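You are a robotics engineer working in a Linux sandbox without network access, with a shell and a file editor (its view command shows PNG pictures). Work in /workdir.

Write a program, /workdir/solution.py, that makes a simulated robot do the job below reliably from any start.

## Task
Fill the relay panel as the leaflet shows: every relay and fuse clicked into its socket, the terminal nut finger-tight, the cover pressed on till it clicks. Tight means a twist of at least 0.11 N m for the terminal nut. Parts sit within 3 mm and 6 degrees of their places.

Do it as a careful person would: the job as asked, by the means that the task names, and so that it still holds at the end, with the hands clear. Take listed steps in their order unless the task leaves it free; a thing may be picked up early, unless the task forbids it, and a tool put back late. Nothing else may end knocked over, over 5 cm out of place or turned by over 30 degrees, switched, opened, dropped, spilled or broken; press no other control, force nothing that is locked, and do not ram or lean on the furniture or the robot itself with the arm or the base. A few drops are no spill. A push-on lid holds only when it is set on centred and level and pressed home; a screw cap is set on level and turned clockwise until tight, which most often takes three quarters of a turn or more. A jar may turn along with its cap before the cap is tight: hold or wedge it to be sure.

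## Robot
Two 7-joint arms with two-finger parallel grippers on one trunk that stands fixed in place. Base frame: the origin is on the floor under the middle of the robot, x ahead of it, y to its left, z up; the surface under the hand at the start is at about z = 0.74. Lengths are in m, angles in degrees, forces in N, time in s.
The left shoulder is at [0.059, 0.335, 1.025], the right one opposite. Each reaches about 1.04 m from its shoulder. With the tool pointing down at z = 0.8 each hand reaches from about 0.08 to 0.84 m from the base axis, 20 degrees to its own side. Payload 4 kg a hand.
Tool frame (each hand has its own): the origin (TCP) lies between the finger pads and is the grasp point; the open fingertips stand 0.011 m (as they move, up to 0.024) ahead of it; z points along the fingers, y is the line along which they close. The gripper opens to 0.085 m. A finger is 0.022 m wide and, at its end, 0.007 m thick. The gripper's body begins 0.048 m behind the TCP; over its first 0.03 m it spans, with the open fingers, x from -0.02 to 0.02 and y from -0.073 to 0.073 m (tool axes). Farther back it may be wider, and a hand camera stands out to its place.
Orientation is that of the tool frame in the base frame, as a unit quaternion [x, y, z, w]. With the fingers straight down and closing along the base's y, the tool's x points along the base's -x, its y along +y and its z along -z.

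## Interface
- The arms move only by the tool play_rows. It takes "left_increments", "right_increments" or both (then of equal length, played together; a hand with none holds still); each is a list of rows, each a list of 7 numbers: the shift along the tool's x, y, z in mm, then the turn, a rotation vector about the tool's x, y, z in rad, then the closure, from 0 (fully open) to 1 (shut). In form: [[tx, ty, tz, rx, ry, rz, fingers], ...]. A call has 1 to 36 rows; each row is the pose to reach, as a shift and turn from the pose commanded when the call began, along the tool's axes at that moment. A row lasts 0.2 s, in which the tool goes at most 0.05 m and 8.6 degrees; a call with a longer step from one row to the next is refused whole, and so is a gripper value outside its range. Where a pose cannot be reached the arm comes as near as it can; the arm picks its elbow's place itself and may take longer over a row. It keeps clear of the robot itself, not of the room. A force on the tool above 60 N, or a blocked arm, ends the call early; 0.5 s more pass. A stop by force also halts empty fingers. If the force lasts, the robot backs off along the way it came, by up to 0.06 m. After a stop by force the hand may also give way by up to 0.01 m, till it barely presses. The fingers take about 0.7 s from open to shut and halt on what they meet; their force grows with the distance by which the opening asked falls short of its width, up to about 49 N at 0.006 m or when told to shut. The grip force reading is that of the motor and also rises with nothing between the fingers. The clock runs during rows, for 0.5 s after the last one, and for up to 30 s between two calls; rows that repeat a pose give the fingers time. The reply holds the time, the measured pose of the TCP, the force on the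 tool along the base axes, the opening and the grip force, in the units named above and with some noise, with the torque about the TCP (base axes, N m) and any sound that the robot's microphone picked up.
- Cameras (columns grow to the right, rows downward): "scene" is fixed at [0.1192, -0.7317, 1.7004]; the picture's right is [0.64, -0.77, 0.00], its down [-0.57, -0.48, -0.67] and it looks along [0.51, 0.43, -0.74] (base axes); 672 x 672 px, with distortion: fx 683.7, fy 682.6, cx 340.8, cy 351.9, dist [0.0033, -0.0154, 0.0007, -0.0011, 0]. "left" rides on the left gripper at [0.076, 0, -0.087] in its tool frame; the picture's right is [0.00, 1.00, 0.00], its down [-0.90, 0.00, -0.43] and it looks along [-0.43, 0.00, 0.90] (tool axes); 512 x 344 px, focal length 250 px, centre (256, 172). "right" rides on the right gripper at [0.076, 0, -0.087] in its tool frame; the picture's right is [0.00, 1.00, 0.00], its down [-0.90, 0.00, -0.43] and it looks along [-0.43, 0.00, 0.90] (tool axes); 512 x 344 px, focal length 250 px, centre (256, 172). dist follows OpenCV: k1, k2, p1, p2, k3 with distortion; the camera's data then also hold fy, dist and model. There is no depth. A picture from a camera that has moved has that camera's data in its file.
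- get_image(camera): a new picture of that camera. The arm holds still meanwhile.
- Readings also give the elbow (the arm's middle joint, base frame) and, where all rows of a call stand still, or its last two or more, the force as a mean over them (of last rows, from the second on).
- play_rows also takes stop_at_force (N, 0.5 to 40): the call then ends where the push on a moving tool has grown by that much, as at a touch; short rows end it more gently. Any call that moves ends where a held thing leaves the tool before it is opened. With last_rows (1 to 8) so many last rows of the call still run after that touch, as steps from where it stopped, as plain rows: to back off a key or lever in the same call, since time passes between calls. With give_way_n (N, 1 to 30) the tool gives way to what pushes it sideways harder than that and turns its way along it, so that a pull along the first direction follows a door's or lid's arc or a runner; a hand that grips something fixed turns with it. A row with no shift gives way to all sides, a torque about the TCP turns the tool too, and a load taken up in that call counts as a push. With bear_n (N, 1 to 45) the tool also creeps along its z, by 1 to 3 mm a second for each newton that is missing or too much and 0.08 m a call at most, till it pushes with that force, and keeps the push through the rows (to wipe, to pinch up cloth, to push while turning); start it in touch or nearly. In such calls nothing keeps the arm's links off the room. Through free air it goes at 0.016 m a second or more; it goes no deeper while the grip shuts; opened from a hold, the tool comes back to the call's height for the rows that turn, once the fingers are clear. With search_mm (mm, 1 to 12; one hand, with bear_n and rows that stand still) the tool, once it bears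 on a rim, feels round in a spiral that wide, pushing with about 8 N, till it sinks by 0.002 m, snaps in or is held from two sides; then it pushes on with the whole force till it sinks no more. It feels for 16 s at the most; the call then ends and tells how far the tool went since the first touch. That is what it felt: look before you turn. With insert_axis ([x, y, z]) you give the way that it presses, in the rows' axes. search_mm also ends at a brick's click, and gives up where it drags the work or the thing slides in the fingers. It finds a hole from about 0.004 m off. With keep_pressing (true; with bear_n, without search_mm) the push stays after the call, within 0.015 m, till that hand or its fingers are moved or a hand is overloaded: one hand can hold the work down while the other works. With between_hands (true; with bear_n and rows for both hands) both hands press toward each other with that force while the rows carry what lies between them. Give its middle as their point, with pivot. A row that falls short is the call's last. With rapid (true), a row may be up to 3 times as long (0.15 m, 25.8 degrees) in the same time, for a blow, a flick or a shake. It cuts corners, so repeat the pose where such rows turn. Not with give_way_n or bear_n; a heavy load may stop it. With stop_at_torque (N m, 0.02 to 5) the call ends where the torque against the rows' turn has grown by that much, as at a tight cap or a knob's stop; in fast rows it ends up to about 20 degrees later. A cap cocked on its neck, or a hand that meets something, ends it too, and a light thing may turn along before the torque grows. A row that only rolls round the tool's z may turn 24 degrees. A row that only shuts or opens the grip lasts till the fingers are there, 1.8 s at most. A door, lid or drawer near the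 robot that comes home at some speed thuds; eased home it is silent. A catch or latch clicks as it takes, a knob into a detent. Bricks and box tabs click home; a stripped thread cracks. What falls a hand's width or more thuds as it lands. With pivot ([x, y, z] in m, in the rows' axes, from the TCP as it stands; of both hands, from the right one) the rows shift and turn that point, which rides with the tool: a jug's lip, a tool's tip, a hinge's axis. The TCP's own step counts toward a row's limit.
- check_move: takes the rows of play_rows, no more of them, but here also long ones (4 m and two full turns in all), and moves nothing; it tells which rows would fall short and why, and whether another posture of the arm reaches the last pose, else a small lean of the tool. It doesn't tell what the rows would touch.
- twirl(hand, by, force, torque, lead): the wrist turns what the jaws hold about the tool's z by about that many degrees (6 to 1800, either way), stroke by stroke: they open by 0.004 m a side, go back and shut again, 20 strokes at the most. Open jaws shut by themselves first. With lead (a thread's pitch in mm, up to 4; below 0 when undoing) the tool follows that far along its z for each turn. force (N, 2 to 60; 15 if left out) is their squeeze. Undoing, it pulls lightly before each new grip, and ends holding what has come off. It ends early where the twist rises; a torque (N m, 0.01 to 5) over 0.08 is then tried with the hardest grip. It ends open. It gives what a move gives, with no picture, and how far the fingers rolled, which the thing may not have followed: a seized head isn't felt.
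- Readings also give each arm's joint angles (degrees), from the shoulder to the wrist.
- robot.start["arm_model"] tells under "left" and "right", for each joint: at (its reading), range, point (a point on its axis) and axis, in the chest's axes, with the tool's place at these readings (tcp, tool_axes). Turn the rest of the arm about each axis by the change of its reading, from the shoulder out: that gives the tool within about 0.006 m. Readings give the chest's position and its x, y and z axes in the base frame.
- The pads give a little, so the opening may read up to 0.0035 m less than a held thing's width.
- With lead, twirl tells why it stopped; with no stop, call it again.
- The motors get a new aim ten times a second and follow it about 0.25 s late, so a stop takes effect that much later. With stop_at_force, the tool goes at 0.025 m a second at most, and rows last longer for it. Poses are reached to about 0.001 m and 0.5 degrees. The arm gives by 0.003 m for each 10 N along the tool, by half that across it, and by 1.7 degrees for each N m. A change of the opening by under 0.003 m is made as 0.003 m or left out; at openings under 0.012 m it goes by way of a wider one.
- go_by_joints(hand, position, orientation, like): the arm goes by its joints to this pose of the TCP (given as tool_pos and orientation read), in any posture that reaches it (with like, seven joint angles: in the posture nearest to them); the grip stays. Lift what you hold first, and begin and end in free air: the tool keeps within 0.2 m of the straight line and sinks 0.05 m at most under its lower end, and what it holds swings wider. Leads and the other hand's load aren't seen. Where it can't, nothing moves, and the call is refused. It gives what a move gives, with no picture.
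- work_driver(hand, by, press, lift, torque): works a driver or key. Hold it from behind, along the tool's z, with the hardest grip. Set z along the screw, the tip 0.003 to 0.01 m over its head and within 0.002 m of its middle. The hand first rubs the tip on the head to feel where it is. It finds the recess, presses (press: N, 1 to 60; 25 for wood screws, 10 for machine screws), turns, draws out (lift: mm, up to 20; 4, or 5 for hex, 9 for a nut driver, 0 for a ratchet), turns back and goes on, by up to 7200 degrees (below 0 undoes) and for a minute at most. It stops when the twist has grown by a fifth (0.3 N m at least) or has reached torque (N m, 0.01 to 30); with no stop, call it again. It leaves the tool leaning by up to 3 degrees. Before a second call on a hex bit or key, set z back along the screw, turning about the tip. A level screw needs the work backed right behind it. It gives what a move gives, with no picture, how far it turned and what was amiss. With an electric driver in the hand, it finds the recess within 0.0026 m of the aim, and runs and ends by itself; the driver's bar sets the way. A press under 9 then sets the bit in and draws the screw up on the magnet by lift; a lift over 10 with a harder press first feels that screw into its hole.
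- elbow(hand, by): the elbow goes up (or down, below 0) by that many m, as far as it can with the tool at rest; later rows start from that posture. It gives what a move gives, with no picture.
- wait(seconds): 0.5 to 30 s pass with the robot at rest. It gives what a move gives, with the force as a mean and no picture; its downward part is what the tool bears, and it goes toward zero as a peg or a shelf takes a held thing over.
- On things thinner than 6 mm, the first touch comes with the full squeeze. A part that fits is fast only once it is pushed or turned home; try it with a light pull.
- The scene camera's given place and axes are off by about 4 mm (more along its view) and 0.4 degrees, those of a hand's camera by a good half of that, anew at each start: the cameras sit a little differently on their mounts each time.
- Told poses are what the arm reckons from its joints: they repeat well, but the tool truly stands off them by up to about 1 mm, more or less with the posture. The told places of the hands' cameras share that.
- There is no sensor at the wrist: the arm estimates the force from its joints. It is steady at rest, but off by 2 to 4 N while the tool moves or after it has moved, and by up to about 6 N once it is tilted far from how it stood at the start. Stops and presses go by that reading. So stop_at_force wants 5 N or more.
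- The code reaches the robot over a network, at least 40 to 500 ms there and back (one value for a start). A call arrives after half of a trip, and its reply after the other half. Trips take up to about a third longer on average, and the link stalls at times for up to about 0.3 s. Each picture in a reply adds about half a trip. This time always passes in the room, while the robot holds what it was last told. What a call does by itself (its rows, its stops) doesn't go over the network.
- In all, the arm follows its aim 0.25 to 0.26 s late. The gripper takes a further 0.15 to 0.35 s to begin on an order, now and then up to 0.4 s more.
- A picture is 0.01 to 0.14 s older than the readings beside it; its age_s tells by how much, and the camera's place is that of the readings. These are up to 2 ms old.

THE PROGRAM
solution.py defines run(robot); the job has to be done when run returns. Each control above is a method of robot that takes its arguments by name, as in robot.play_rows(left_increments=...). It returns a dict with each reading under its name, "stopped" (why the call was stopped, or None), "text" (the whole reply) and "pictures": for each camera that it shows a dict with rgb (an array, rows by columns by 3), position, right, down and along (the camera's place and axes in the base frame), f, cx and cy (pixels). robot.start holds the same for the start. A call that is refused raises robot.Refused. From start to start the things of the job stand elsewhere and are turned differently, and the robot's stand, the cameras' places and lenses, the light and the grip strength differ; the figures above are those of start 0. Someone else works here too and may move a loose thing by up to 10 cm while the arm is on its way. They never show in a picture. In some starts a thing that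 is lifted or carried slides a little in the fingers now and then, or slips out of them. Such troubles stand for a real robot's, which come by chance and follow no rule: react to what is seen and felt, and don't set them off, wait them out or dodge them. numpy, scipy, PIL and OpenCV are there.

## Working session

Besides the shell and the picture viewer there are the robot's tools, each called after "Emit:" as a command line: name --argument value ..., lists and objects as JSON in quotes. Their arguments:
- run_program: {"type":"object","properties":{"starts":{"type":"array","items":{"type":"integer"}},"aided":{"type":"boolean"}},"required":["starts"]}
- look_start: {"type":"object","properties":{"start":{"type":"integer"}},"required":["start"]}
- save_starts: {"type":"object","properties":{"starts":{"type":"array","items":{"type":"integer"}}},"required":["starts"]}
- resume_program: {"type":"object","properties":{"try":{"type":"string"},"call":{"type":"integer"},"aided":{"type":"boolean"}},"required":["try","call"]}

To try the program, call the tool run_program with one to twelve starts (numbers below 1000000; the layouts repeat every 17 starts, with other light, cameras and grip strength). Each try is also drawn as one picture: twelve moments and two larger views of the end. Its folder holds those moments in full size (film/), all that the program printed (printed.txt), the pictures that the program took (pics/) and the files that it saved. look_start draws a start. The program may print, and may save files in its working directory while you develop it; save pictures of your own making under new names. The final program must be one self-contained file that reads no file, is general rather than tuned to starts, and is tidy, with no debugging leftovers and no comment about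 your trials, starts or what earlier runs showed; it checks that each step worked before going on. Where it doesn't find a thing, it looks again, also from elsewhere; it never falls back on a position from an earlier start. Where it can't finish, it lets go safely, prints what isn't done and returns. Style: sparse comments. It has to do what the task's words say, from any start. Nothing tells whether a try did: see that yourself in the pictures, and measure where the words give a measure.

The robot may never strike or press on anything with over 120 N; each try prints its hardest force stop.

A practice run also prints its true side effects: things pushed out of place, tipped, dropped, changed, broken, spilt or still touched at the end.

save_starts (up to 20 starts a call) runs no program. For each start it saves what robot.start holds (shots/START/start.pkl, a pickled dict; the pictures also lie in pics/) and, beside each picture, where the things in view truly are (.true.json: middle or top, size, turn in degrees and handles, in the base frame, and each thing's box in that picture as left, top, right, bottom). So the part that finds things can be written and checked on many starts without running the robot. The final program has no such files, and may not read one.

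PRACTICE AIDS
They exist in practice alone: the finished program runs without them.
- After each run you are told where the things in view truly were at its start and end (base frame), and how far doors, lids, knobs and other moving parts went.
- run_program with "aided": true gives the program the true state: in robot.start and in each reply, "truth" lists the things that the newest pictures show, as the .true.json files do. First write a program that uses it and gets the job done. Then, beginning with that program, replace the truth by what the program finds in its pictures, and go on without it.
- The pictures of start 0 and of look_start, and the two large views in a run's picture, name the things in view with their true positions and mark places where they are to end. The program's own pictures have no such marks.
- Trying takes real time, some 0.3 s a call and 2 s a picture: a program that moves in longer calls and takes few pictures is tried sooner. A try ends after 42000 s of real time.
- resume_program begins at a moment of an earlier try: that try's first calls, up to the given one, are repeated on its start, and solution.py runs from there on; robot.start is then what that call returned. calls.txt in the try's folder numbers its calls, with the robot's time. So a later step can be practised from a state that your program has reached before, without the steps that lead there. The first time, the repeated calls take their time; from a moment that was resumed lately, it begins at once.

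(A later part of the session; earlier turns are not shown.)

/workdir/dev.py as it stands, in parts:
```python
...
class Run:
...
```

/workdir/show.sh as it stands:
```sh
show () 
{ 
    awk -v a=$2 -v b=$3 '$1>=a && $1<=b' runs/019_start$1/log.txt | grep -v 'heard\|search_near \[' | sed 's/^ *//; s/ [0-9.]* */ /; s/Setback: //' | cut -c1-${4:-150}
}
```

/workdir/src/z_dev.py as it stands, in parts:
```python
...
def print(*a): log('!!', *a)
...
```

```bash
cd /workdir && cat src/i_steps.py
```

```text
# ---------------------------------------------------------------- the job

class Job(Worker):
    def __init__(self, robot):
        super().__init__(robot)
        self.failed, self.dragged = [], []
        self.measured = self.doubted = False
        self.cover_place = self.cover_seen = None

    @contextmanager
    def trying(self, T):
        """Notes a grip that went wrong, so that another is chosen next time."""
        try:
            yield
        except Trouble:
            self.failed.append(T)
            raise

    def reach_for(self, arm, T, name):
        self.rig.move(arm, T @ shift(z=-0.03), 0.02)
        if self.rig.feel(arm, T) > 2.5 * MM:
            raise Trouble(f"the fingers met something on their way to the {name}")

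    def close_on(self, arm, part, slack=0.0, least=OPEN):
        """Shuts the fingers on a part, and takes it as the load if the opening fits it or is over the least."""
        self.rig.grip(arm, 0)
        load = replace(part, T=inv(arm.T) @ part.T)
        T = squared(load, arm.width, slack)
        if T is not None:
            arm.load, arm.span = replace(load, T=T), arm.width - slack / 2
        elif arm.width > least:
            arm.load, arm.span = load, least
        else:
            raise Trouble(f"the fingers did not get the {part.name} (opening {arm.width / MM:.0f} mm)")

    def lift(self, arm, way):
        name = arm.load.name
        if self.rig.feel(arm, shift(*way) @ arm.aim, 5 * MM, 15) > 8 * MM:
            self.rig.release(arm, 5 * MM)
            raise Trouble(f"the {name} does not come free")

    def plan(self, part, seat):
        """The best grip on a loose part, or else the way to drag it to where it can be gripped; or None."""
        arms, bench, solids = self.rig.arms, self.bench, self.bench.solids(part)

        def frees(pull):
            grip = choose_grip(arms, replace(part, T=shift(*pull) @ part.T), seat, solids, self.failed)
            return grip and grip.cost < DRAG_COST

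        grip = choose_grip(arms, part, seat, solids, self.failed)
        if grip is not None and grip.cost < DRAG_COST:
            return grip
        ways = pulls(part, Solids(bench.things(part)), bearing(bench.tray[:3, 0]) if bench.on_tray(part.at) else 0)[:10]
        for way in itertools.chain(filter(frees, ways), ways):
            tried = [level for at, pull, level in self.dragged if np.linalg.norm(part.at - at) < 0.012 and angle(way, pull) < 20]
            levels, pull = [level for level in ("low", "high", "top") if level not in tried], bench.harmless(part, way)
            if pull is not None and (drag := dragging(arms, part, pull, levels, solids, self.failed)):
                return drag
        return grip

    def size_up(self, part, grip, seat):
        """Measures a part from near, and gives the grip that suits it as it lies."""
        for _ in range(0 if self.bench.blends_in(part) else 3):
            arm, T, before = grip.arm, part.T @ grip.F, part.at
            with self.trying(T):
                self.bench.update(self.look_around(arm, T @ shift(z=-HOVER), before, grip.opening), before)
            if part not in self.bench.loose:
                self.rig.lost = part
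                raise Trouble(f"the {part.name} is not where it was seen")
            grip = self.plan(part, seat)
            if grip is None:
                raise Trouble(f"there is no room to grip the {part.name}")
            if grip.arm is arm and np.linalg.norm(part.at - before) < 0.015:
                break
        return grip

    def drag(self, part, grip):
        """Slides a part along with the shut fingertips; it has then to be found anew."""
        rig, arm, T = self.rig, grip.arm, part.T @ grip.F
        self.dragged.append((part.at, grip.pull, grip.purpose))
        if grip.purpose == "top":
            self.reach_for(arm, shift(z=6 * MM) @ T, part.name)
            if rig.feel(arm, shift(z=-6 * MM) @ T, MM, 6) < 1.5 * MM:
                raise Trouble(f"the fingertips did not meet the {part.name}")
            rig.move(arm, shift(z=-3 * MM) @ arm.aim)
        else:
            self.reach_for(arm, T, part.name)
        rig.feel(arm, shift(*grip.pull) @ arm.aim, 4 * MM, 12)
        rig.line(arm, shift(*0.015 * UP - 2 * MM * unit(grip.pull)) @ arm.aim, 0.01)
        self.bench.loose.remove(part)
        rig.lost = replace(part, T=shift(*grip.pull * 0.7) @ part.T)

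    def take(self, part, grip):
        self.reach_for(grip.arm, part.T @ grip.F, part.name)
        self.close_on(grip.arm, part, least=LEAST_SHARE * grip.width if grip.purpose == "move" else OPEN)
        self.bench.loose.remove(part)
        self.lift(grip.arm, 0.02 * (part.T[:3, 2] if part.T[2, 2] > 0.9 else UP))

    def pick(self, part, grip, seat):
        rig, bench = self.rig, self.bench
        grip = self.size_up(part, grip, seat)
        arm, T = grip.arm, part.T @ grip.F
        with self.trying(T):
            self.go(arm, T @ shift(z=-HOVER))
            rig.grip(arm, grip.opening)
            try:
                with rig.visiting(arm, grip.opening):
                    (self.take if grip.pull is None else self.drag)(part, grip)
            except Trouble:
                rig.lost = part
                bench.update(self.look_around(arm, T @ shift(z=-HOVER - 0.03), part.at, grip.opening), part.at)
                raise
        self.measured = grip.purpose == "seat"
        if grip.purpose == "move":
            self.lay_down(arm)
        elif grip.pull is not None and bench.on_tray(part.at):
            self.survey()

    def lay_down(self, arm):
        rig, bench, part = self.rig, self.bench, arm.load
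        if part.kind is COVER:
            T = seating(arm, inv(part.T), arm.span, self.cover_place, bench.solids())
        else:
            T = resting(arm, bench.free_spot(), bench.solids())
        if T is None:
            raise Trouble(f"there is no place to put the {part.name} down")
        self.go(arm, shift(z=0.04) @ T)
        with rig.visiting(arm):
            rig.move(arm, shift(z=0.02) @ T, 0.02)
            rig.feel(arm, T, 1.5 * MM, 6)
            part.T = arm.T @ part.T
            if part.kind is COVER:
                bench.cover = part
            else:
                bench.loose.append(part)
            rig.release(arm, 0.012)

    def locate(self, kind, colour):
        """The loose parts of this sort. It first looks for what has gone astray, and all over the table if need be."""
        bench, lost, self.rig.lost = self.bench, self.rig.lost, None
        if lost and (lost.kind, lost.colour) in bench.missing():
            self.search_near(lost.at)
        self.search_panel()
        if not bench.of_sort(kind, colour):
            self.survey()
            self.search_panel()
        if not bench.of_sort(kind, colour):
            bench.ruled_out = []
            raise Stuck(f"no {Part(kind, colour, None).name} is to be seen")
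        return bench.of_sort(kind, colour)

    def fetch(self, kind, colour, seat):
        """Picks up such a part, or else does what brings that nearer."""
        parts = self.locate(kind, colour)
        if plans := [(grip, part) for part in parts if (grip := self.plan(part, seat))]:
            grip, part = min(plans, key=lambda p: p[0].cost - 2 * p[1].quality - 5 * self.bench.over_panel(p[1].at))
            return self.pick(part, grip, seat)
        pairs = [(np.linalg.norm(part.at - other.at), other) for part in parts for other in self.bench.loose]
        for distance, other in sorted(pairs, key=lambda pair: pair[0]):
            if 0 < distance < 0.06 and (grip := self.plan(other, None)):
                return self.pick(other, grip, None)
        self.failed, self.dragged = [], []
        self.bench.loose = [part for part in self.bench.loose if part not in parts]
        raise Stuck(f"the {parts[0].name} cannot be gripped")

    def hand_over(self, giver, seat):
        """The other hand takes the part by its top."""
        rig, taker = self.rig, self.rig.other(giver)

        def choose():
            part = replace(giver.load, T=giver.T @ giver.load.T)
            grip = taking(taker, part, (giver.T, giver.span), seat, self.bench.solids())
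            if grip is None:
                raise Trouble(f"the {part.name} cannot be handed over as it is held")
            return part, grip, part.T @ grip.F

        self.go(giver, presenting(giver, inv(giver.load.T), self.bench.solids()))
        views = [self.look_at_load(giver, giver)]
        part, grip, T = choose()
        for stand in (T @ shift(-0.045, 0, -0.07), T @ shift(0.02, 0, -0.055)):
            if taker.solve(stand) is not None and self.bench.solids().admit(stand, grip.opening):
                self.travel(taker, stand)
                rig.grip(taker, grip.opening)
                views.append(self.look_at_load(taker, giver))
        self.measure_load(giver, views, (1, 1, 2.5))
        part, grip, T = choose()
        self.travel(taker, T @ shift(z=-0.045))
        rig.grip(taker, grip.opening)
        with rig.visiting(taker, grip.opening):
            self.reach_for(taker, T, part.name)
            self.close_on(taker, part, 4 * MM)
            try:
                rig.release(giver, 0.018)
            finally:
                rig.move(giver, giver.aim @ shift(z=-0.06), 0.02)
            taker.span = taker.width
            self.measure_load(taker, [self.look_at_load(arm, taker) for arm in (giver, taker)], (1, 2, 1.5))
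        self.measured = True

    def examine(self, arm):
        """Measures a load that is held by its top; a small one is shown to the other hand's camera as well."""
        other, lookers = self.rig.other(arm), [arm]
        if arm.load.kind is not COVER:
            T, eye = meeting(self.bench.solids(), turn("x", -arm.sign * 45) @ downward((0, 0, 0), 0),
                             turn("x", arm.sign * 45) @ downward((0, 0, 0), -90 * arm.sign) @ shift(z=-0.065))
            self.go(arm, T)
            self.travel(other, eye)
            self.rig.grip(other, 0.05)
            lookers.append(other)
        self.measure_load(arm, [self.look_at_load(each, arm) for each in lookers], (3, 3, 6))
        self.measured = True

    def line_up(self, arm, place):
        """Hovers with the load over its place on the panel; gives the tool pose at which it sits there."""
        bench, part = self.bench, arm.load
        T = seating(arm, inv(part.T), arm.span, bench.panel @ place, bench.solids())
        self.go(arm, shift(z=0.065 if part.kind is COVER else 0.05) @ T)
        view = self.look_at_load(arm, arm)
        seen = fit_load([view], part, (1, 1, 2), False)[0]
        pixels = [view.project(apply(A, corners(part.kind.body)))[0] for A in (part.T, seen)]
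        moved = np.linalg.norm(pixels[1] - pixels[0], axis=1).mean()
        self.note(moved=moved, by=untwist(seen @ inv(part.T)) * (1e3, 1e3, 1e3, 57, 57, 57) if part.kind is COVER else 0)  # dev
        self.doubted = moved > 4.5 and not self.doubted
        if self.doubted:
            self.measured = False
            raise Trouble(f"the {part.name} has slid in the fingers")
        view.block(part.T, [grown(b, 2 * MM) for b in part.kind.boxes])
        view.told = arm.T @ view.told
        panel, = adjust([view], [PANEL], [bench.panel], (1.5, 1.5, 0, 0, 0, 0.2), (4, 3, 2, 2, 1.5, 1.5))
        return panel @ inv(bench.panel) @ T

    def lower(self, arm, T, least, most):
        """Lowers the load toward its seat till it touches, which has to be between these heights over it."""
        self.rig.move(arm, shift(z=most + 0.01) @ T, 0.02)
        self.rig.move(arm, shift(z=most + MM) @ T, 5 * MM)
        height = self.rig.feel(arm, T, MM, 6)
        if not least <= height < most:
            raise Trouble(f"the {arm.load.name} does not stand right on its place")
        return height

    def press_home(self, arm, T, within):
        """Presses the load till it clicks; where no click is heard, it has to be at its depth and bear a pull."""
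        rig, name = self.rig, arm.load.name
        if not rig.clicked() and arm.T[2, 3] - T[2, 3] < within:
            rig.shove(arm)
            if not rig.clicked() and arm.T[2, 3] - T[2, 3] < 3.5 * MM and rig.holds_fast(arm):
                return rig.shove(arm)
        if not rig.clicked():
            raise Trouble(f"the {name} did not click home")

    def insert(self, arm, place):
        """Presses a relay or fuse into its socket."""
        rig, part = self.rig, arm.load
        T = self.line_up(arm, place)
        self.measured, rig.sounds = False, ""
        with rig.visiting(arm):
            self.lower(arm, T, 0, 0.0145)
            rig.wiggle_in(arm)
            self.press_home(arm, T, 7 * MM)
            self.bench.seated.append(replace(part, T=self.bench.panel @ place))
            rig.release(arm, 7 * MM if part.kind is FUSE else 4 * MM)
            rig.move(arm, shift(z=0.03) @ arm.aim, 0.015)

    def screw_on(self, arm, place):
        """Sets the nut on its stud and turns it tight, in eighths of a turn since fuses stand next to it."""
        rig, part = self.rig, arm.load
        T = self.line_up(arm, place)
        self.measured = False
        with rig.visiting(arm):
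            height = self.lower(arm, T, 4 * MM, 0.013)
            start, arm.load = arm.aim.copy(), None

            def stroke(depth, degrees):
                rig.move(arm, start @ shift(z=np.clip(depth, 0, height)) @ turn("z", max(0, -degrees)))
                return rig.twirl(arm, degrees)

            depth, tight = 0.0, 0
            while tight < 2 and depth < height + 3 * MM:
                tight = tight + 1 if stroke(depth, 45) else 0
                depth += LEAD / 8
            self.note(height=height, depth=depth)  # dev
            if tight < 2 or depth < height - 2.5 * MM:
                for back in np.arange(min(depth, height), -MM, -LEAD / 8):
                    stroke(back, -45)
                self.close_on(arm, replace(part, T=arm.T @ part.T))
                self.lift(arm, 0.02 * UP)
                raise Trouble("the nut did not run down its thread")
            self.bench.seated.append(replace(part, T=self.bench.panel @ place))
            rig.move(arm, shift(z=0.03) @ arm.aim, 0.015)

    def fetch_cover(self, seat):
        """Takes the cover by its handle; from too far away it is first drawn nearer."""
        rig, bench = self.rig, self.bench
        lost, rig.lost = rig.lost, None
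        self.cover_seen = lost if lost and lost.kind is COVER else self.cover_seen
        if bench.cover is None and self.cover_seen:
            with suppress(Trouble):
                self.search_cover(self.cover_seen)
        if bench.cover is None:
            self.survey()
        for looked in (False, True):
            cover = bench.cover
            grip = cover and cover_grip(rig.arms, cover, seat, bench.solids(cover))
            if grip is None:
                bench.cover = None
                raise Stuck("the cover is out of sight or out of reach")
            arm, T, self.cover_seen = grip.arm, cover.T @ grip.F, replace(cover)
            if not looked and not bench.update_cover(self.look_around(arm, T @ shift(z=-0.1), cover.at, grip.opening, cover)):
                raise Trouble("the cover is not where it was seen")
        self.go(arm, T @ shift(z=-0.05))
        rig.grip(arm, grip.opening)
        with rig.visiting(arm, grip.opening):
            self.reach_for(arm, T, "cover")
            if grip.purpose == "seat":
                self.close_on(arm, cover)
                bench.cover, self.measured = None, True
                if self.cover_place is None:
                    self.cover_place = cover.T
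                self.lift(arm, 0.04 * UP)
            else:
                rig.grip(arm, 0.022)
                rig.feel(arm, shift(*0.08 * unit((STATION - cover.at) * (1, 0.2, 0))) @ T, 5 * MM, 12)
                cover.T = arm.T @ inv(grip.F)
                rig.grip(arm, grip.opening)
                rig.move(arm, shift(z=0.04) @ arm.aim, 0.01)

    def press_on(self, arm, place):
        """Sets the cover on the panel and presses it home."""
        rig, part = self.rig, arm.load
        T = self.line_up(arm, place)
        rig.sounds = ""
        with rig.visiting(arm):
            if self.lower(arm, T, 0, 0.02) > 4.5 * MM:
                rig.wiggle_in(arm)
            self.press_home(arm, T, 5 * MM)
            self.bench.seated.append(replace(part, T=self.bench.panel @ place))
            rig.release(arm, 0.03)

    def fit(self, kind, colour, place):
        """Takes such a part step by step to its place on the panel; tells whether it got there."""
        rig, bench, count, setbacks = self.rig, self.bench, len(self.bench.seated), 0
        seat = bench.panel @ place
        for _ in range(16):
            arm = rig.holder()
            try:
                if arm is None:
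                    setbacks = 0
                    self.fetch_cover(seat) if kind is COVER else self.fetch(kind, colour, seat)
                elif setbacks > 5:
                    rig.lost = replace(arm.load, T=arm.T @ arm.load.T)
                    rig.release(arm, 5 * MM)
                elif setbacks > 2 or (arm.load.kind, arm.load.colour) != (kind, colour):
                    self.lay_down(arm)
                elif seating(arm, inv(arm.load.T), arm.span, seat, bench.solids()) is not None:
                    if not self.measured:
                        self.examine(arm)
                    else:
                        {NUT: self.screw_on, COVER: self.press_on}.get(kind, self.insert)(arm, place)
                elif kind in (NUT, COVER) or angle(arm.load.T[:3, 2], -UP) < 60:
                    self.lay_down(arm)
                else:
                    self.hand_over(arm, seat)
            except Trouble as trouble:
                print(f"Setback: {trouble}.")
                setbacks += 1
                if isinstance(trouble, Stuck):
                    break
            if len(bench.seated) > count:
                return True
        return False

    def insist(self, action, *arguments):
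        for _ in range(3):
            try:
                return action(*arguments)
            except Trouble as trouble:
                print(f"Setback: {trouble}.")

    def work(self):
        steps = [list(step) for step in STEPS]
        self.insist(self.survey)
        for step in steps if self.bench.panel is not None else ():
            for _ in range(3):
                step[:] = [item for item in step if not self.fit(*item)]
            if step:
                break
        self.insist(lambda: self.rig.holder() and self.lay_down(self.rig.holder()))
        for arm in self.rig.arms:
            self.insist(self.park, arm)
        undone = [Part(kind, colour, None).name for step in steps for kind, colour, _ in step]
        print(f"Not done: {', '.join(undone)}." if undone else "All parts are in, the nut is tight and the cover is on.")


def run(robot):
    Job(robot).work()
```

```bash
cd /workdir && cat src/c_rig.py src/h_job.py
```

```text
class Rig:
    """The robot's controls, in terms of tool poses in the base frame."""

    def __init__(self, robot):
        self.robot = robot
        self.arms = [Arm(robot.start, side) for side in SIDES]
        self.sounds = ""
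        self.lost = None

    def other(self, arm):
        return self.arms[arm is self.arms[0]]

    def holder(self):
        return next((arm for arm in self.arms if arm.load), None)

    def call(self, name, **arguments):
        try:
            return getattr(self.robot, name)(**arguments)
        except self.robot.Refused as refusal:
            raise Refusal(f"{name} was refused: {refusal}")

    def take_in(self, reply, arm, goal):
        """Reads the reply to a move; tells why the move stopped, or None."""
        for each in self.arms:
            each.read(reply)
        self.sounds += "".join(line for line in reply["text"].splitlines() if line.startswith("heard"))
        arrived = goal is not None and not reply["stopped"] and np.less(gap(arm.T, goal), (5 * MM, 3)).all()
        arm.aim = (goal if arrived else arm.T).copy()
        for each in self.arms:
            if each.load and each.width < each.span - 4 * MM:
                self.lost, each.load = replace(each.load, T=each.T @ each.load.T), None
                raise Trouble(f"the {self.lost.name} slipped out of the {each.side} hand")
        return reply["stopped"]

    def clicked(self):
        return "snap" in self.sounds or "click" in self.sounds

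    def play(self, arm, poses, closures=None, **options):
        """Plays these poses as rows; tells why the call stopped, or None."""
        closures = closures or [arm.closure] * len(poses)
        steps = [untwist(inv(arm.aim) @ T) for T in poses]
        rows = [[*(v[:3] / MM).tolist(), *v[3:].tolist(), closure] for v, closure in zip(steps, closures)]
        reply = self.call("play_rows", **{arm.side + "_increments": rows}, **options)
        arm.closure = closures[-1]
        return self.take_in(reply, arm, None if "bear_n" in options else poses[-1])

    def line(self, arm, T, step=0.04, **options):
        """Moves straight to a pose; tells why it stopped, or None."""
        poses = between(arm.aim, T, step)
        for i in range(0, len(poses), 30):
            stopped = self.play(arm, poses[i:i + 30], **options)
            if stopped:
                return stopped
        return None

    def check_arrival(self, arm, T, stopped):
        if stopped or gap(arm.T, T)[0] > 6 * MM:
            raise (Trouble if stopped else Refusal)(f"the {arm.side} hand did not get there ({stopped or 'out of reach'})")

    def move(self, arm, T, step=0.04):
        if not np.less(gap(arm.aim, T), (0.2 * MM, 0.1)).all():
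            self.check_arrival(arm, T, self.line(arm, T, step))

    def feel(self, arm, T, step=2.5 * MM, force=8):
        """Moves to a pose or till it touches something; tells how far it fell short."""
        self.line(arm, T, step, stop_at_force=force)
        return gap(arm.T, T)[0]

    def wiggle_in(self, arm):
        """Feels round for the way in under the load, and bears down once it is found."""
        self.play(arm, [arm.aim] * 5, bear_n=45, search_mm=4, insert_axis=(-arm.aim[2, :3]).tolist())

    def shove(self, arm):
        self.feel(arm, shift(z=-0.05) @ arm.aim, 1.8 * MM, 40)

    def holds_fast(self, arm):
        """Tries the load with a light pull."""
        return self.feel(arm, shift(z=0.012) @ arm.aim, MM, 8) > 6 * MM

    def twirl(self, arm, degrees):
        """One stroke on the nut, clockwise or back; tells whether it met the torque."""
        reply = self.call("twirl", hand=arm.side, by=degrees, force=15, torque=TORQUE, lead=math.copysign(LEAD / MM, degrees))
        self.take_in(reply, arm, None)
        arm.closure = closure_for(arm.width)
        return "torque asked for" in reply["text"]

    def grip(self, arm, width):
        if abs(closure_for(width) - arm.closure) > 0.005:
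            self.play(arm, [arm.aim], [closure_for(width)])

    def release(self, arm, by):
        arm.load = None
        self.grip(arm, arm.width + by)

    def swing(self, arm, T, q, splits=2):
        """Goes by the joints to a pose, in the posture q; a swing that is refused is tried in halves."""
        try:
            reply = self.call("go_by_joints", hand=arm.side, position=T[:3, 3].tolist(), like=np.degrees(q).tolist(),
                              orientation=Rotation.from_matrix(T[:3, :3]).as_quat().tolist())
        except Refusal:
            if not splits:
                raise
            half = (arm.q + q) / 2
            self.swing(arm, arm.forward(half)[0], half, splits - 1)
            self.swing(arm, T, q, splits - 1)
        else:
            self.check_arrival(arm, T, self.take_in(reply, arm, T))

    @contextmanager
    def visiting(self, arm, opening=None):
        """Whatever happens meanwhile, the hand comes back the way it went; with no load, it opens first."""
        outside = arm.aim.copy()
        try:
            yield
        finally:
            if opening and not arm.load and arm.closure > closure_for(opening):
                self.grip(arm, opening)
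            self.line(arm, outside, 0.02)

    def shoot(self, arm):
        """A picture by an arm's camera, with the boxes of the hands as they stand."""
        picture = self.call("get_image", camera=arm.side)["pictures"][arm.side]
        return picture, [(each.T, [grown(b, MM) for b in finger_boxes(each.width)] + HAND_BOXES[:1 if each is arm else None])
                         for each in self.arms]


# ---------------------------------------------------------------- moving and looking

class Worker:
    def __init__(self, robot):
        self.rig, self.bench = Rig(robot), Bench()
        self.random = np.random.default_rng(1)
        self.empty_panel = []

    def solids(self, arm, but=None):
        """All that an arm has to keep clear of, the other hand included."""
        other = self.rig.other(arm)
        load = [(other.T @ other.load.T, other.load.kind.boxes)] if other.load else []
        return self.bench.solids(but, [hand(other.T, other.width), *load])

    def travel(self, arm, T, detour=True):
        """Goes to a pose by the lowest way that is clear."""
        rig, solids = self.rig, self.solids(arm)
        near = np.less(gap(arm.aim, T), (0.2, 25)).all() and arm.solve(T, arm.q) is not None
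        if near and is_clear(solids, arm, straight(arm.aim, T)):
            with suppress(Refusal):
                return rig.move(arm, T)
        goal = arm.solve(T)
        if goal is None:
            raise Trouble(f"a pose is out of the {arm.side} arm's reach")
        for height in (0, 0.84, 0.87, 0.9, 0.93, 0.97, 1.02, 1.09):
            start, end = raised(arm.aim, height), raised(T, height)
            q0, q1 = arm.solve(start, arm.q) if height else arm.q, arm.solve(end, goal)
            path = q0 is not None and q1 is not None and joint_path(arm, q0, q1)
            if path and is_clear(solids, arm, straight(arm.aim, start) + path + straight(end, T)):
                self.note(height=height) if height > 0.88 and arm.load else None  # dev
                try:
                    rig.move(arm, start)
                    rig.swing(arm, end, q1)
                except Refusal:
                    continue
                return rig.move(arm, T)
        self.note(detour=np.round(T[:3, 3], 2))  # dev
        if not detour:
            raise Trouble(f"the {arm.side} arm finds no clear way")
        self.travel(arm, downward((0.44, arm.sign * 0.25, 0.88 if arm.load else 1.0), bearing(T[:3, 0])), False)
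        return self.travel(arm, T, False)

    def park(self, arm):
        place = np.array([0.29, arm.sign * 0.48, 1.02])
        if np.linalg.norm(arm.T[:3, 3] - place) > 0.03:
            q = arm.solve(downward(place, 0))
            q[6] = np.clip(0, arm.q[6] - 1, arm.q[6] + 1)
            self.travel(arm, arm.forward(q)[0])

    def go(self, arm, T):
        self.park(self.rig.other(arm))
        self.travel(arm, T)

    def develop(self, arm, shot):
        picture, hands = shot
        view = View(picture, arm.camera)
        for T, boxes in hands:
            view.block(T, boxes)
        return view

    def look(self, arm, but=None):
        view = self.develop(arm, self.rig.shoot(arm))
        self.bench.block_out([view], but)
        return view

    def look_around(self, arm, hover, point, width, but=None, **spread):
        """Views of a point from several sides; the hand ends at the hover pose."""
        views = []
        self.park(self.rig.other(arm))
        for T in viewpoints(arm, hover, point, self.solids(arm), width, **spread):
            self.travel(arm, T)
            self.rig.grip(arm, width)
            views.append(self.look(arm, but))
        return views

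    def survey(self):
        """Looks over the whole table with both hands' cameras, from other places each time."""
        rig, bench, views = self.rig, self.bench, []
        offset = self.random.uniform(-1, 1, 3) * (0.04, 0.05, 0.02) * (rig.arms[0].camera is not None)
        for arm in rig.arms[::-1]:
            shots = []
            rig.grip(arm, OPEN)
            for T in survey_poses(arm):
                if arm.solve(shift(*offset) @ T) is not None:
                    self.go(arm, shift(*offset) @ T)
                    shots.append(rig.shoot(arm))
            arm.camera = arm.camera or Camera(table_colour([picture for picture, _ in shots]))
            views += [self.develop(arm, shot) for shot in shots]
        bench.find_fixtures(views, [arm.camera for arm in rig.arms])
        bench.loose = []
        bench.discover(views)
        if not self.empty_panel:
            self.picture_panel()

    def picture_panel(self):
        """Takes views of the panel while it is empty, to compare later ones with."""
        arms = sorted(self.rig.arms, key=lambda arm: np.linalg.norm(arm.shoulder - self.bench.panel[:3, 3]))
        views = {}
        for arm in arms:
            for k, T in enumerate(panel_poses(arm, self.bench.panel)):
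                if k not in views and arm.solve(T) is not None and self.bench.solids().admit(T, OPEN, 0.015, 0.012):
                    self.go(arm, T)
                    views[k] = arm, T, self.look(arm)
        self.empty_panel = list(views.values())

    def search_panel(self):
        """Looks on the panel for the dull relays that are missing."""
        if any(colour in DULL for _, colour in self.bench.missing()):
            views = []
            for arm, T, earlier in self.empty_panel:
                self.go(arm, T)
                self.rig.grip(arm, OPEN)
                views.append(self.look(arm))
                views[-1].compare(earlier, 36 * MM)
            self.bench.discover(views)
            self.bench.discover_fallen(views)

    def search_near(self, point):
        """Looks for missing parts around a point."""
        arm = min(self.rig.arms, key=lambda arm: np.linalg.norm(arm.shoulder - point))
        point = np.array([np.clip(point[0], 0.38, 0.72), np.clip(point[1], -0.55, 0.55), TABLE])
        for yaw in (0, -90 * arm.sign):
            missing = self.bench.missing()
            views = self.look_around(arm, downward(point + 0.17 * UP, yaw), point, OPEN, count=3, scale=1.5)
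            self.bench.discover(views)
            if self.bench.missing() != missing:
                return

    def search_cover(self, lost):
        """Looks for the cover under the place where it was last, however it may lie there."""
        for arm in self.rig.arms:
            self.rig.grip(arm, 0.04)
            self.rig.line(arm, raised(arm.aim, 1.0))
        arm = min(self.rig.arms, key=lambda arm: np.linalg.norm(arm.shoulder - lost.at))
        hover = downward(np.r_[lost.at[:2] - self.random.uniform((0.06, -0.03), (0.12, 0.03)), 0.98], 180)
        cover = fit_cover(self.look_around(arm, hover, lost.at - 0.04 * UP, 0.04, count=3, scale=1.5), lost.T)
        self.note(cover=cover.at, quality=cover.quality, tilt=angle(cover.T[:3, 2], UP))  # dev
        self.bench.cover = cover if cover.quality > 0.3 else None

    def look_at_load(self, arm, holder):
        """A view by an arm's camera, placed in the frame of the tool that holds a load."""
        view = self.look(arm)
        view.told = inv(holder.T) @ view.told
        return view

    def measure_load(self, arm, views, spread):
        """Measures how the load sits; a change no larger than the pictures' own error counts half."""
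        part = arm.load
        T, part.quality = fit_load(views, part, spread)
        if np.less(gap(part.T, T), (4 * MM / spread[0], 9 / spread[0])).all():
            T = part.T @ twist(untwist(inv(part.T) @ T) / 2)
        T = squared(replace(part, T=T), arm.span)
        part.T = part.T if T is None else T
```

```bash
cd /workdir && cat dev.py; cat ed.py
```

```text
import glob, pickle, time, sys
from vw import sheet, crop, load
exec(''.join(open(f).read() for f in sorted(glob.glob('/workdir/src/[a-y]_*.py'))))
np.set_printoptions(suppress=True,linewidth=200,precision=3); cv2.setNumThreads(1)
def mkviews(S,grey=None):
    if grey is None: grey={c:Camera(table_colour([p for p in S if p['cam']==c])) for c in SIDES}
    V=[]
    for p in S:
        v=View(p,grey[p['cam']]); v.raw=p['rgb']; v.cam=p['cam']
        for side in SIDES:
            v.block(p['T'][side],[grown(b,MM) for b in finger_boxes(p['width'][side])]+(HAND_BOXES[:1] if side==p['cam'] else HAND_BOXES))
        V.append(v)
    return V
def truths(S):
    out={}
    for p in S:
        for t in p['truth'] or []:
            out[(t['name'],*np.round(t['centre'][:2],2))]=t
    o=[]
    for t in out.values():
        if not any(u['name']==t['name'] and np.linalg.norm(np.subtract(u['centre'],t['centre']))<.006 for u in o): o.append(t)
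    return o
def drawshape(v,shape,T,r=None,s=None,col=(0,255,255),im=None):
    P=apply(T,shape.points); eye=apply(inv(T),v.eye)[None]
    vis=((eye@shape.one.T>(shape.one*shape.points).sum(1))|(eye@shape.two.T>(shape.two*shape.points).sum(1)))[0]
    vis[shape.wire]=~hidden(shape.points[shape.wire],eye,shape.core)[0]
    c,d=v.project(apply(T,shape.middle))
    if r is None: c,r,s=np.array([256,172.]),np.array([256,172]),s or 1
    else: r=r*v.f/d; s=s/(2*r)
    if im is None: im=crop(v.raw,c,r,s*1.0001)
    for p,a,l in zip(P[vis],shape.along[vis]@T[:3,:3].T,shape.length[vis]):
        U,d=v.project(np.array([p-a*l*.25,p+a*l*.25]))
        if d.min()<.02: continue
        U=np.clip((U-c+r)*s*16,-1e6,1e6).astype(int)
        cv2.line(im,tuple(U[0]),tuple(U[1]),col,1,cv2.LINE_AA,4)
    return im
def tname(t): return ('red',NUT) if 'nut' in t['name'] else (t['name'].split()[0],RELAY if 'relay' in t['name'] else FUSE)
def tparts(S): return [t for t in truths(S) if not any(k in t['name'] for k in('cover','leaf','holder'))]
def tcentre(p): return apply(p.T,[0,0,{RELAY:.007,FUSE:.0055,NUT:.0095,COVER:.0385}[p.kind]])

KIND={k.name:k for k in (RELAY,FUSE,NUT,COVER)}
def mkpart(f): return Part(KIND[f[0]],f[1],f[2].copy())
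class Run:
    def __init__(s,name):
        s.d='/workdir/runs/'+name; s.start,s.L=load(s.d+'/record.pkl'); c=load(s.d+'/cases.pkl'); s.cases=c['cases']; s.panel=c['panel']
        s.cams={k:Camera(**v) for k,v in c['cams'].items()}
    def state(s,i):
        r=next(e[2] for e in s.L[i-1::-1] if e[0]!='get_image' and not isinstance(e[2],str))
        return {h:(pose(Rotation.from_quat(r[h+'_orientation']).as_matrix(),r[h+'_tool_pos']),r[h+'_gripper_width']) for h in SIDES}
    def rgb(s,i):
        P=sorted(glob.glob(s.d+'/pics/*.png'),key=lambda f:int(f.split('/')[-1].split('_')[0]))[3:]
        return cv2.imread(P[sum(e[0]=='get_image' for e in s.L[:i])-1])[...,::-1].copy()
    def view(s,i,holder=None,fixtures=(),grow=MM):
        _,kw,r=s.L[i-1]; c=kw['camera']; p=dict(r['pictures'][c],rgb=s.rgb(i)); v=View(p,s.cams[c]); v.raw=p['rgb']; v.truth=r.get('truth'); v.cam=c; v.hands=st=s.state(i)
        for h in SIDES: v.block(st[h][0],[grown(b,grow) for b in finger_boxes(st[h][1])]+HAND_BOXES[:1 if h==c else None])
        for T,b in fixtures: v.block(T,b)
        if holder: v.told=inv(st[holder][0])@v.told
        return v
def truth_of(views,part,T):
    c=tcentre(replace(part,T=T))
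    ts=[t for v in views for t in v.truth or [] if part.kind.name in t['name'] and (part.kind in (NUT,COVER) or part.colour in t['name'])]
    t=min(ts[::-1],key=lambda t:np.linalg.norm(c-t['centre'])) if ts else None
    return t
def mkbench(R,c,key='after'):
    b=Bench(); b.panel=R.panel; b.fixtures=lambda but=None:list(c['fixtures']); b.loose=[mkpart(f) for f in c[key]]; return b
def case_before(R,i,tag='update'): return [c for c in R.cases if c['tag']==tag and c['views'][-1]<=i][-1]
def arms_of(R): return [Arm(R.start,s) for s in SIDES]
def edit(f,*pairs):
    s=open(f'/workdir/src/{f}.py').read()
    for a,b in pairs:
        if isinstance(a,tuple): i=s.index(a[0]); j=s.index(a[1],i) if a[1] else len(s); s=s[:i]+b+s[j:]
        else:
            assert s.count(a)==1,(f,a,s.count(a)); s=s.replace(a,b)
    open(f'/workdir/src/{f}.py','w').write(s)
```

```bash
cd /workdir && cat > t.py <<'E'
from dev import *
import re
for s in (1,2,4,6,10,12,13,15,16):
    R=Run(f'019_start{s}')
    n=len(R.L)
    out=[]
    for i in range(n-(130 if s==16 else 22),n):
        name,kw,r=R.L[i]
        if name!='play_rows' or isinstance(r,str): continue
        if kw.get('stop_at_force',0)>=40 or 'bear_n' in kw or 'heard' in r['text']:
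            h='left' if 'left_increments' in kw else 'right'
            hd=[l for l in r['text'].splitlines() if l.startswith('heard')]
            out.append(f"  {i+1} {h[0]} {({k:v for k,v in kw.items() if 'incr' not in k and k!='insert_axis'})} z={r[h+'_tool_pos'][2]:.4f} F={np.round(r[h+'_contact_force'],0)} stop={(r['stopped'] or '')[:60]} {hd}")
    print(s,R.panel[:3,3]); print('\n'.join(out))
E
OMP_NUM_THREADS=1 python t.py
```

```text
1 [0.62 0.04 0.74]
  1250 r {'stop_at_force': 40} z=0.8411 F=[-1. -4.  2.] stop=stopped in row 20 (right hand): the force on the tool change ['heard: snap']
2 [ 0.62  -0.109  0.74 ]
  1151 r {'stop_at_force': 40} z=0.8412 F=[-1.  0.  2.] stop=stopped in row 16 (right hand): the force on the tool change ['heard: snap']
4 [ 0.62  -0.209  0.74 ]
  1415 r {'stop_at_force': 40} z=0.8413 F=[-0.  0. -2.] stop=stopped in row 16 (right hand): the force on the tool change ['heard: snap']
6 [ 0.619 -0.11   0.74 ]
  1229 r {'stop_at_force': 40} z=0.8419 F=[0. 0. 5.] stop=stopped in row 17 (right hand): the force on the tool change ['heard: snap']
10 [ 0.62 -0.11  0.74]
  1190 r {'stop_at_force': 40} z=0.8410 F=[-2.  0. -0.] stop=stopped in row 17 (right hand): the force on the tool change ['heard: snap']
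12 [ 0.62  -0.209  0.74 ]
  1299 r {'stop_at_force': 40} z=0.8416 F=[-3. -1.  1.] stop=stopped in row 16 (right hand): the force on the tool change ['heard: snap']
13 [ 0.67 -0.11  0.74]
  1195 r {'stop_at_force': 40} z=0.8419 F=[ 1. -3.  3.] stop=stopped in row 18 (right hand): the force on the tool change ['heard: snap']
15 [ 0.67  -0.009  0.74 ]
  1852 r {'stop_at_force': 40} z=0.8416 F=[-3.  1. -0.] stop=stopped in row 22 (right hand): the force on the tool change ['heard: snap']
16 [ 0.668 -0.11   0.74 ]
  1460 r {'stop_at_force': 40} z=0.8436 F=[-2. -0.  1.] stop=stopped in row 18 (right hand): the force on the tool change []
  1467 r {'stop_at_force': 40} z=0.8478 F=[-2. -0. -0.] stop=stopped in row 17 (right hand): the force on the tool change []
  1474 r {'stop_at_force': 40} z=0.8478 F=[-1.  1.  0.] stop=stopped in row 18 (right hand): the force on the tool change []
  1504 r {'stop_at_force': 40} z=0.8427 F=[-3. -1.  1.] stop=stopped in row 19 (right hand): the force on the tool change []
  1511 r {'stop_at_force': 40} z=0.8424 F=[-2. -0.  2.] stop=stopped in row 17 (right hand): the force on the tool change []
  1518 r {'stop_at_force': 40} z=0.8453 F=[-0.  1. -3.] stop=stopped in row 18 (right hand): the force on the tool change []
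  1541 r {} z=0.9311 F=[-1.  1. -1.] stop=stopped in row 2 (right hand): the held thing left the tool; ['heard: thud']
  1573 r {'stop_at_force': 40} z=0.8427 F=[-3.  0.  1.] stop=stopped in row 18 (right hand): the force on the tool change []
  1580 r {'stop_at_force': 40} z=0.8423 F=[-2.  2.  1.] stop=stopped in row 18 (right hand): the force on the tool change []
  1582 r {'stop_at_force': 40} z=0.8403 F=[-4.  0. -0.] stop=stopped in row 22 (right hand): the force on the tool change ['heard: snap, snap, snap']
```

```bash
cd /workdir && cat > t.py <<'E'
from dev import *
R=Run('019_start16')
for i in list(range(1452,1478))+list(range(1570,1590)):
    if i>=len(R.L): break
    name,kw,r=R.L[i]
    if name!='play_rows' or isinstance(r,str): print(i+1,name); continue
    h='left' if 'left_increments' in kw else 'right'
    hd=[l for l in r['text'].splitlines() if l.startswith('heard')]
    print(f"  {i+1} {h[0]} {({k:v for k,v in kw.items() if 'incr' not in k and k!='insert_axis'})} n={len(kw[h+'_increments'])} p={np.round(r[h+'_tool_pos'],4)} F={np.round(r[h+'_contact_force'],0)} w={r[h+'_gripper_width']:.4f} stop={(r['stopped'] or '')[:20]} {hd}")
print(R.L[1459][2]['text'][:700])
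print(R.L[1581][2]['stopped'])
E
OMP_NUM_THREADS=1 python t.py; . ./show.sh; show 16 1440 1600 200; ls runs/019_start16 runs/019_start16/film
```

```text
  1453 r {} n=2 p=[ 0.727 -0.445  0.93 ] F=[-2. -0. -3.] w=0.0139 stop= []
1454 go_by_joints
  1455 r {} n=1 p=[ 0.668 -0.107  0.91 ] F=[-2.  1. -4.] w=0.0139 stop= []
1456 get_image
  1457 r {} n=2 p=[ 0.668 -0.108  0.875] F=[-3.  0. -2.] w=0.0139 stop= []
  1458 r {} n=2 p=[ 0.668 -0.108  0.866] F=[-3.  2. -1.] w=0.0139 stop= []
  1459 r {'stop_at_force': 6} n=22 p=[ 0.669 -0.109  0.844] F=[ 1.  0. -2.] w=0.0139 stop= []
  1460 r {'stop_at_force': 40} n=28 p=[ 0.669 -0.108  0.844] F=[-2. -0.  1.] w=0.0139 stop=stopped in row 18 (r []
  1461 r {'stop_at_force': 8} n=13 p=[ 0.668 -0.108  0.855] F=[-1.  0. -3.] w=0.0139 stop= []
  1462 r {} n=3 p=[ 0.668 -0.108  0.909] F=[-3.  0. -3.] w=0.0139 stop= []
1463 get_image
  1464 r {} n=2 p=[ 0.668 -0.107  0.873] F=[-2.  1. -2.] w=0.0139 stop= []
  1465 r {} n=2 p=[ 0.668 -0.108  0.864] F=[-3.  1. -2.] w=0.0139 stop= []
  1466 r {'stop_at_force': 6} n=22 p=[ 0.669 -0.108  0.848] F=[-1.  0. -0.] w=0.0139 stop=stopped in row 22 (r []
  1467 r {'stop_at_force': 40} n=28 p=[ 0.669 -0.107  0.848] F=[-2. -0. -0.] w=0.0139 stop=stopped in row 17 (r []
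  1468 r {'stop_at_force': 8} n=13 p=[ 0.668 -0.107  0.859] F=[-2. -0. -3.] w=0.0139 stop= []
  1469 r {} n=3 p=[ 0.668 -0.108  0.909] F=[-1.  1. -3.] w=0.0139 stop= []
1470 get_image
  1471 r {} n=2 p=[ 0.668 -0.108  0.874] F=[-2.  0. -2.] w=0.0139 stop= []
  1472 r {} n=2 p=[ 0.668 -0.108  0.865] F=[-3. -1. -2.] w=0.0139 stop= []
  1473 r {'stop_at_force': 6} n=22 p=[ 0.668 -0.108  0.848] F=[-2.  0. -0.] w=0.0139 stop=stopped in row 22 (r []
  1474 r {'stop_at_force': 40} n=28 p=[ 0.668 -0.108  0.848] F=[-1.  1.  0.] w=0.0139 stop=stopped in row 18 (r []
  1475 r {'stop_at_force': 8} n=13 p=[ 0.667 -0.108  0.859] F=[-1.  1. -3.] w=0.0139 stop= []
  1476 r {} n=3 p=[ 0.667 -0.107  0.909] F=[-3. -0. -3.] w=0.0139 stop= []
  1477 r {} n=1 p=[ 0.662 -0.108  0.929] F=[-2.  1. -2.] w=0.0139 stop= []
1478 go_by_joints
  1571 r {} n=2 p=[ 0.669 -0.109  0.864] F=[-4.  0. -2.] w=0.0139 stop= []
  1572 r {'stop_at_force': 6} n=22 p=[ 0.669 -0.109  0.843] F=[-2.  2. -2.] w=0.0139 stop= []
  1573 r {'stop_at_force': 40} n=28 p=[ 0.67  -0.109  0.843] F=[-3.  0.  1.] w=0.0139 stop=stopped in row 18 (r []
  1574 r {'stop_at_force': 8} n=13 p=[ 0.668 -0.109  0.854] F=[-1.  0. -3.] w=0.0139 stop= []
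  1575 r {} n=3 p=[ 0.668 -0.11   0.907] F=[-2.  1. -3.] w=0.0139 stop= []
1576 get_image
  1577 r {} n=2 p=[ 0.668 -0.111  0.872] F=[-2.  1. -2.] w=0.0139 stop= []
  1578 r {} n=2 p=[ 0.667 -0.11   0.863] F=[-2.  1. -1.] w=0.0139 stop= []
  1579 r {'stop_at_force': 6} n=22 p=[ 0.668 -0.11   0.846] F=[-2. -1.  3.] w=0.0139 stop= []
  1580 r {'stop_at_force': 40} n=28 p=[ 0.669 -0.11   0.842] F=[-2.  2.  1.] w=0.0139 stop=stopped in row 18 (r []
  1581 r {'stop_at_force': 8} n=13 p=[ 0.668 -0.11   0.847] F=[-2.  2. -2.] w=0.0139 stop=stopped in row 12 (r []
  1582 r {'stop_at_force': 40} n=28 p=[ 0.669 -0.109  0.84 ] F=[-4.  0. -0.] w=0.0139 stop=stopped in row 22 (r ['heard: snap, snap, snap']
  1583 r {} n=1 p=[ 0.67  -0.109  0.84 ] F=[-2.  1. -1.] w=0.0444 stop= []
  1584 r {} n=4 p=[ 0.668 -0.11   0.907] F=[-2.  1. -0.] w=0.0444 stop= []
1585 go_by_joints
1586 go_by_joints
1587 get_image
clock: 3003.5
left_tool_pos: [0.2903, 0.4796, 1.0198]
left_orientation: [0.953, 0.301, 0.001, 0.002]
left_contact_force: [0.7, 1.8, -0.9]
left_wrist_torque: [-0.13, -0.03, 0.11]
left_gripper_width: 0.0151
left_grasp_force: 0.1
left_joint angles: [-50.3, -2.1, -16.0, 113.7, -0.9, 68.3, -0.5]
left_elbow: [0.045, 0.3199, 1.4451]
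right_tool_pos: [0.669, -0.1081, 0.8436]
right_orientation: [0.707, 0.705, -0.036, 0.039]
right_contact_force: [-1.8, -0.3, 0.9]
right_wrist_torque: [-0.2, -0.49, 0.09]
right_gripper_width: 0.0139
right_grasp_force: 43.8
right_joint angles: [13.5, 61.3, -27.2, 47.8, 29.8, 78.5, 54.7]
right_elbow: [0.4189, -0.2499, 1.2292]
right joints allow a turn about the tool's z of:
stopped in row 22 (right hand): the force on the tool changed by as much as was asked; the commanded pose now lies on the row's line, as far along as the tool got
1440 fetch_cover -> cover at [ 0.758 -0.444  0.776] q0.00 tilt1
1440 fetch_cover cover at [ 0.758 -0.444  0.776] q0.00 tilt1
1450 close_on -> 13.9 F[-2.5  1.2 -0.7]
1452 press_on right
1452 note height=0.93
1456 note moved=1.4065 by=[-0.5005 -0.5476 -0.2672 -0.1741  0.2903 -0.1702]
1456 line_up -> correction [  0.   0. -15.]
1459 feel -> short 1.6 [ 0.6 -1.3 -0.6]
1460 shove -> off [ 0.6 -0.6 -1. ] F[-1.8 -0.3  0.9]
1461 feel -> short 1.2 [-0.7  0.1 -1. ]
1462 !! the cover did not click home.
1462 press_on right
1463 note moved=1.3635 by=[-0.5009 -0.2218 -0.1363  0.1504  0.2368 -0.705 ]
1463 line_up -> correction [  0.   0. -15.]
1466 feel -> short 3.3 [ 0.3 -0.1  3.3]
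1467 shove -> off [ 0.5 -0.   3.2] F[-1.8 -0.3 -0.1]
1469 !! the cover did not click home.
1469 press_on right
1470 note moved=1.907 by=[-0.6736 -0.67    0.0234  0.2866  0.0978 -0.3995]
1470 line_up -> correction [  0.   0. -15.]
1473 feel -> short 3.3 [-0.1 -0.2  3.3]
1474 shove -> off [ 0.  -0.3  3.2] F[-0.7  0.6  0.1]
1475 feel -> short 1.3 [-0.9 -0.4 -0.9]
1476 !! the cover did not click home.
1476 lay_down right
1476 note height=0.93
1481 feel -> short 1.2 [-0.4 -0.4  1.1]
1483 fetch_cover cover at [ 0.758 -0.453  0.777] q0.00 tilt1
1494 close_on -> 13.9 F[-2.2  0.6 -0.8]
1496 press_on right
1496 note height=0.93
1500 note moved=2.1141 by=[-0.6981 -0.5884 -0.3809 -0.3741 -0.3239 -0.1678]
1500 line_up -> correction [  0.   0. -15.]
1504 shove -> off [ 1.  -0.3 -1.5] F[-3.  -1.   0.6]
1505 feel -> short 1.8 [-1.4  0.3 -1.1]
1506 !! the cover did not click home.
1506 press_on right
1507 note moved=3.2168 by=[-1.1255 -1.1113 -0.319  -0.1516 -0.2406  0.1447]
1507 line_up -> correction [  0.   0. -15.]
1511 shove -> off [ 0.7 -0.7 -1.8] F[-1.8 -0.5  1.5]
1512 feel -> short 2.3 [-2.   0.9 -0.8]
1513 !! the cover did not click home.
1513 press_on right
1514 note moved=2.2007 by=[-0.7865 -0.558  -0.375  -0.3524 -0.3676  0.0234]
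1514 line_up -> correction [  0.   0. -15.]
1517 feel -> short 3.0 [-0.4  0.4  2.9]
1518 shove -> off [0.2 0.3 1.1] F[-0.2  0.6 -2.8]
1519 feel -> short 2.3 [-2.1  0.2  1. ]
1520 !! the cover did not click home.
1520 lay_down right
1520 note height=0.93
1525 feel -> short 1.6 [-0.8 -0.7  1.1]
1527 fetch_cover cover at [ 0.758 -0.453  0.777] q0.00 tilt1
1538 close_on -> 13.9 F[-1.6  0.1  0.1]
1540 press_on right
1540 note height=0.93
1541 !! the cover slipped out of the right hand.
1541 fetch_cover None
1553 note cover=[ 0.7149 -0.4539  0.8062] quality=0.5973 tilt=0.4524
1563 close_on -> 13.9 F[-2.5  0.3 -0.1]
1565 press_on right
1565 note height=0.93
1569 note moved=2.15 by=[-0.7045 -0.9281  0.1684  0.0171  0.055  -0.1841]
1569 line_up -> correction [  0.  -0. -15.]
1573 shove -> off [ 1.2  0.8 -0.5] F[-2.8  0.1  1.1]
1574 feel -> short 1.9 [-1.4 -0.6 -1.2]
1575 !! the cover did not click home.
1575 press_on right
1576 note moved=3.2373 by=[-1.7763 -0.8181  0.0044 -0.0234  0.3791 -0.1592]
1576 line_up -> correction [  0.  -0. -15.]
1579 feel -> short 2.9 [-0.6 -0.5  2.8]
1580 shove -> off [ 0.8 -0.3 -0.9] F[-1.7  1.6  1.3]
1581 feel -> short 7.1 [-1.3  0.  -7. ]
1582 shove -> off [ 1.1  0.3 -2.9] F[-4.2  0.4 -0.1]
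1585 !! All parts are in, the nut is tight and the cover is on.
1587 END [ 0.6684 -0.1101] [([0.642, -0.222, 0.794], -91.0, 0)]
runs/019_start16:
calls.txt
cases.pkl
film
film.png
log.txt
pics
printed.txt
record.pkl
solution.py

runs/019_start16/film:
00_0s.png
01_56s.png
02_137s.png
03_305s.png
04_485s.png
05_744s.png
06_1041s.png
07_1284s.png
08_1583s.png
09_2162s.png
10_2662s.png
11_3250s.png
```

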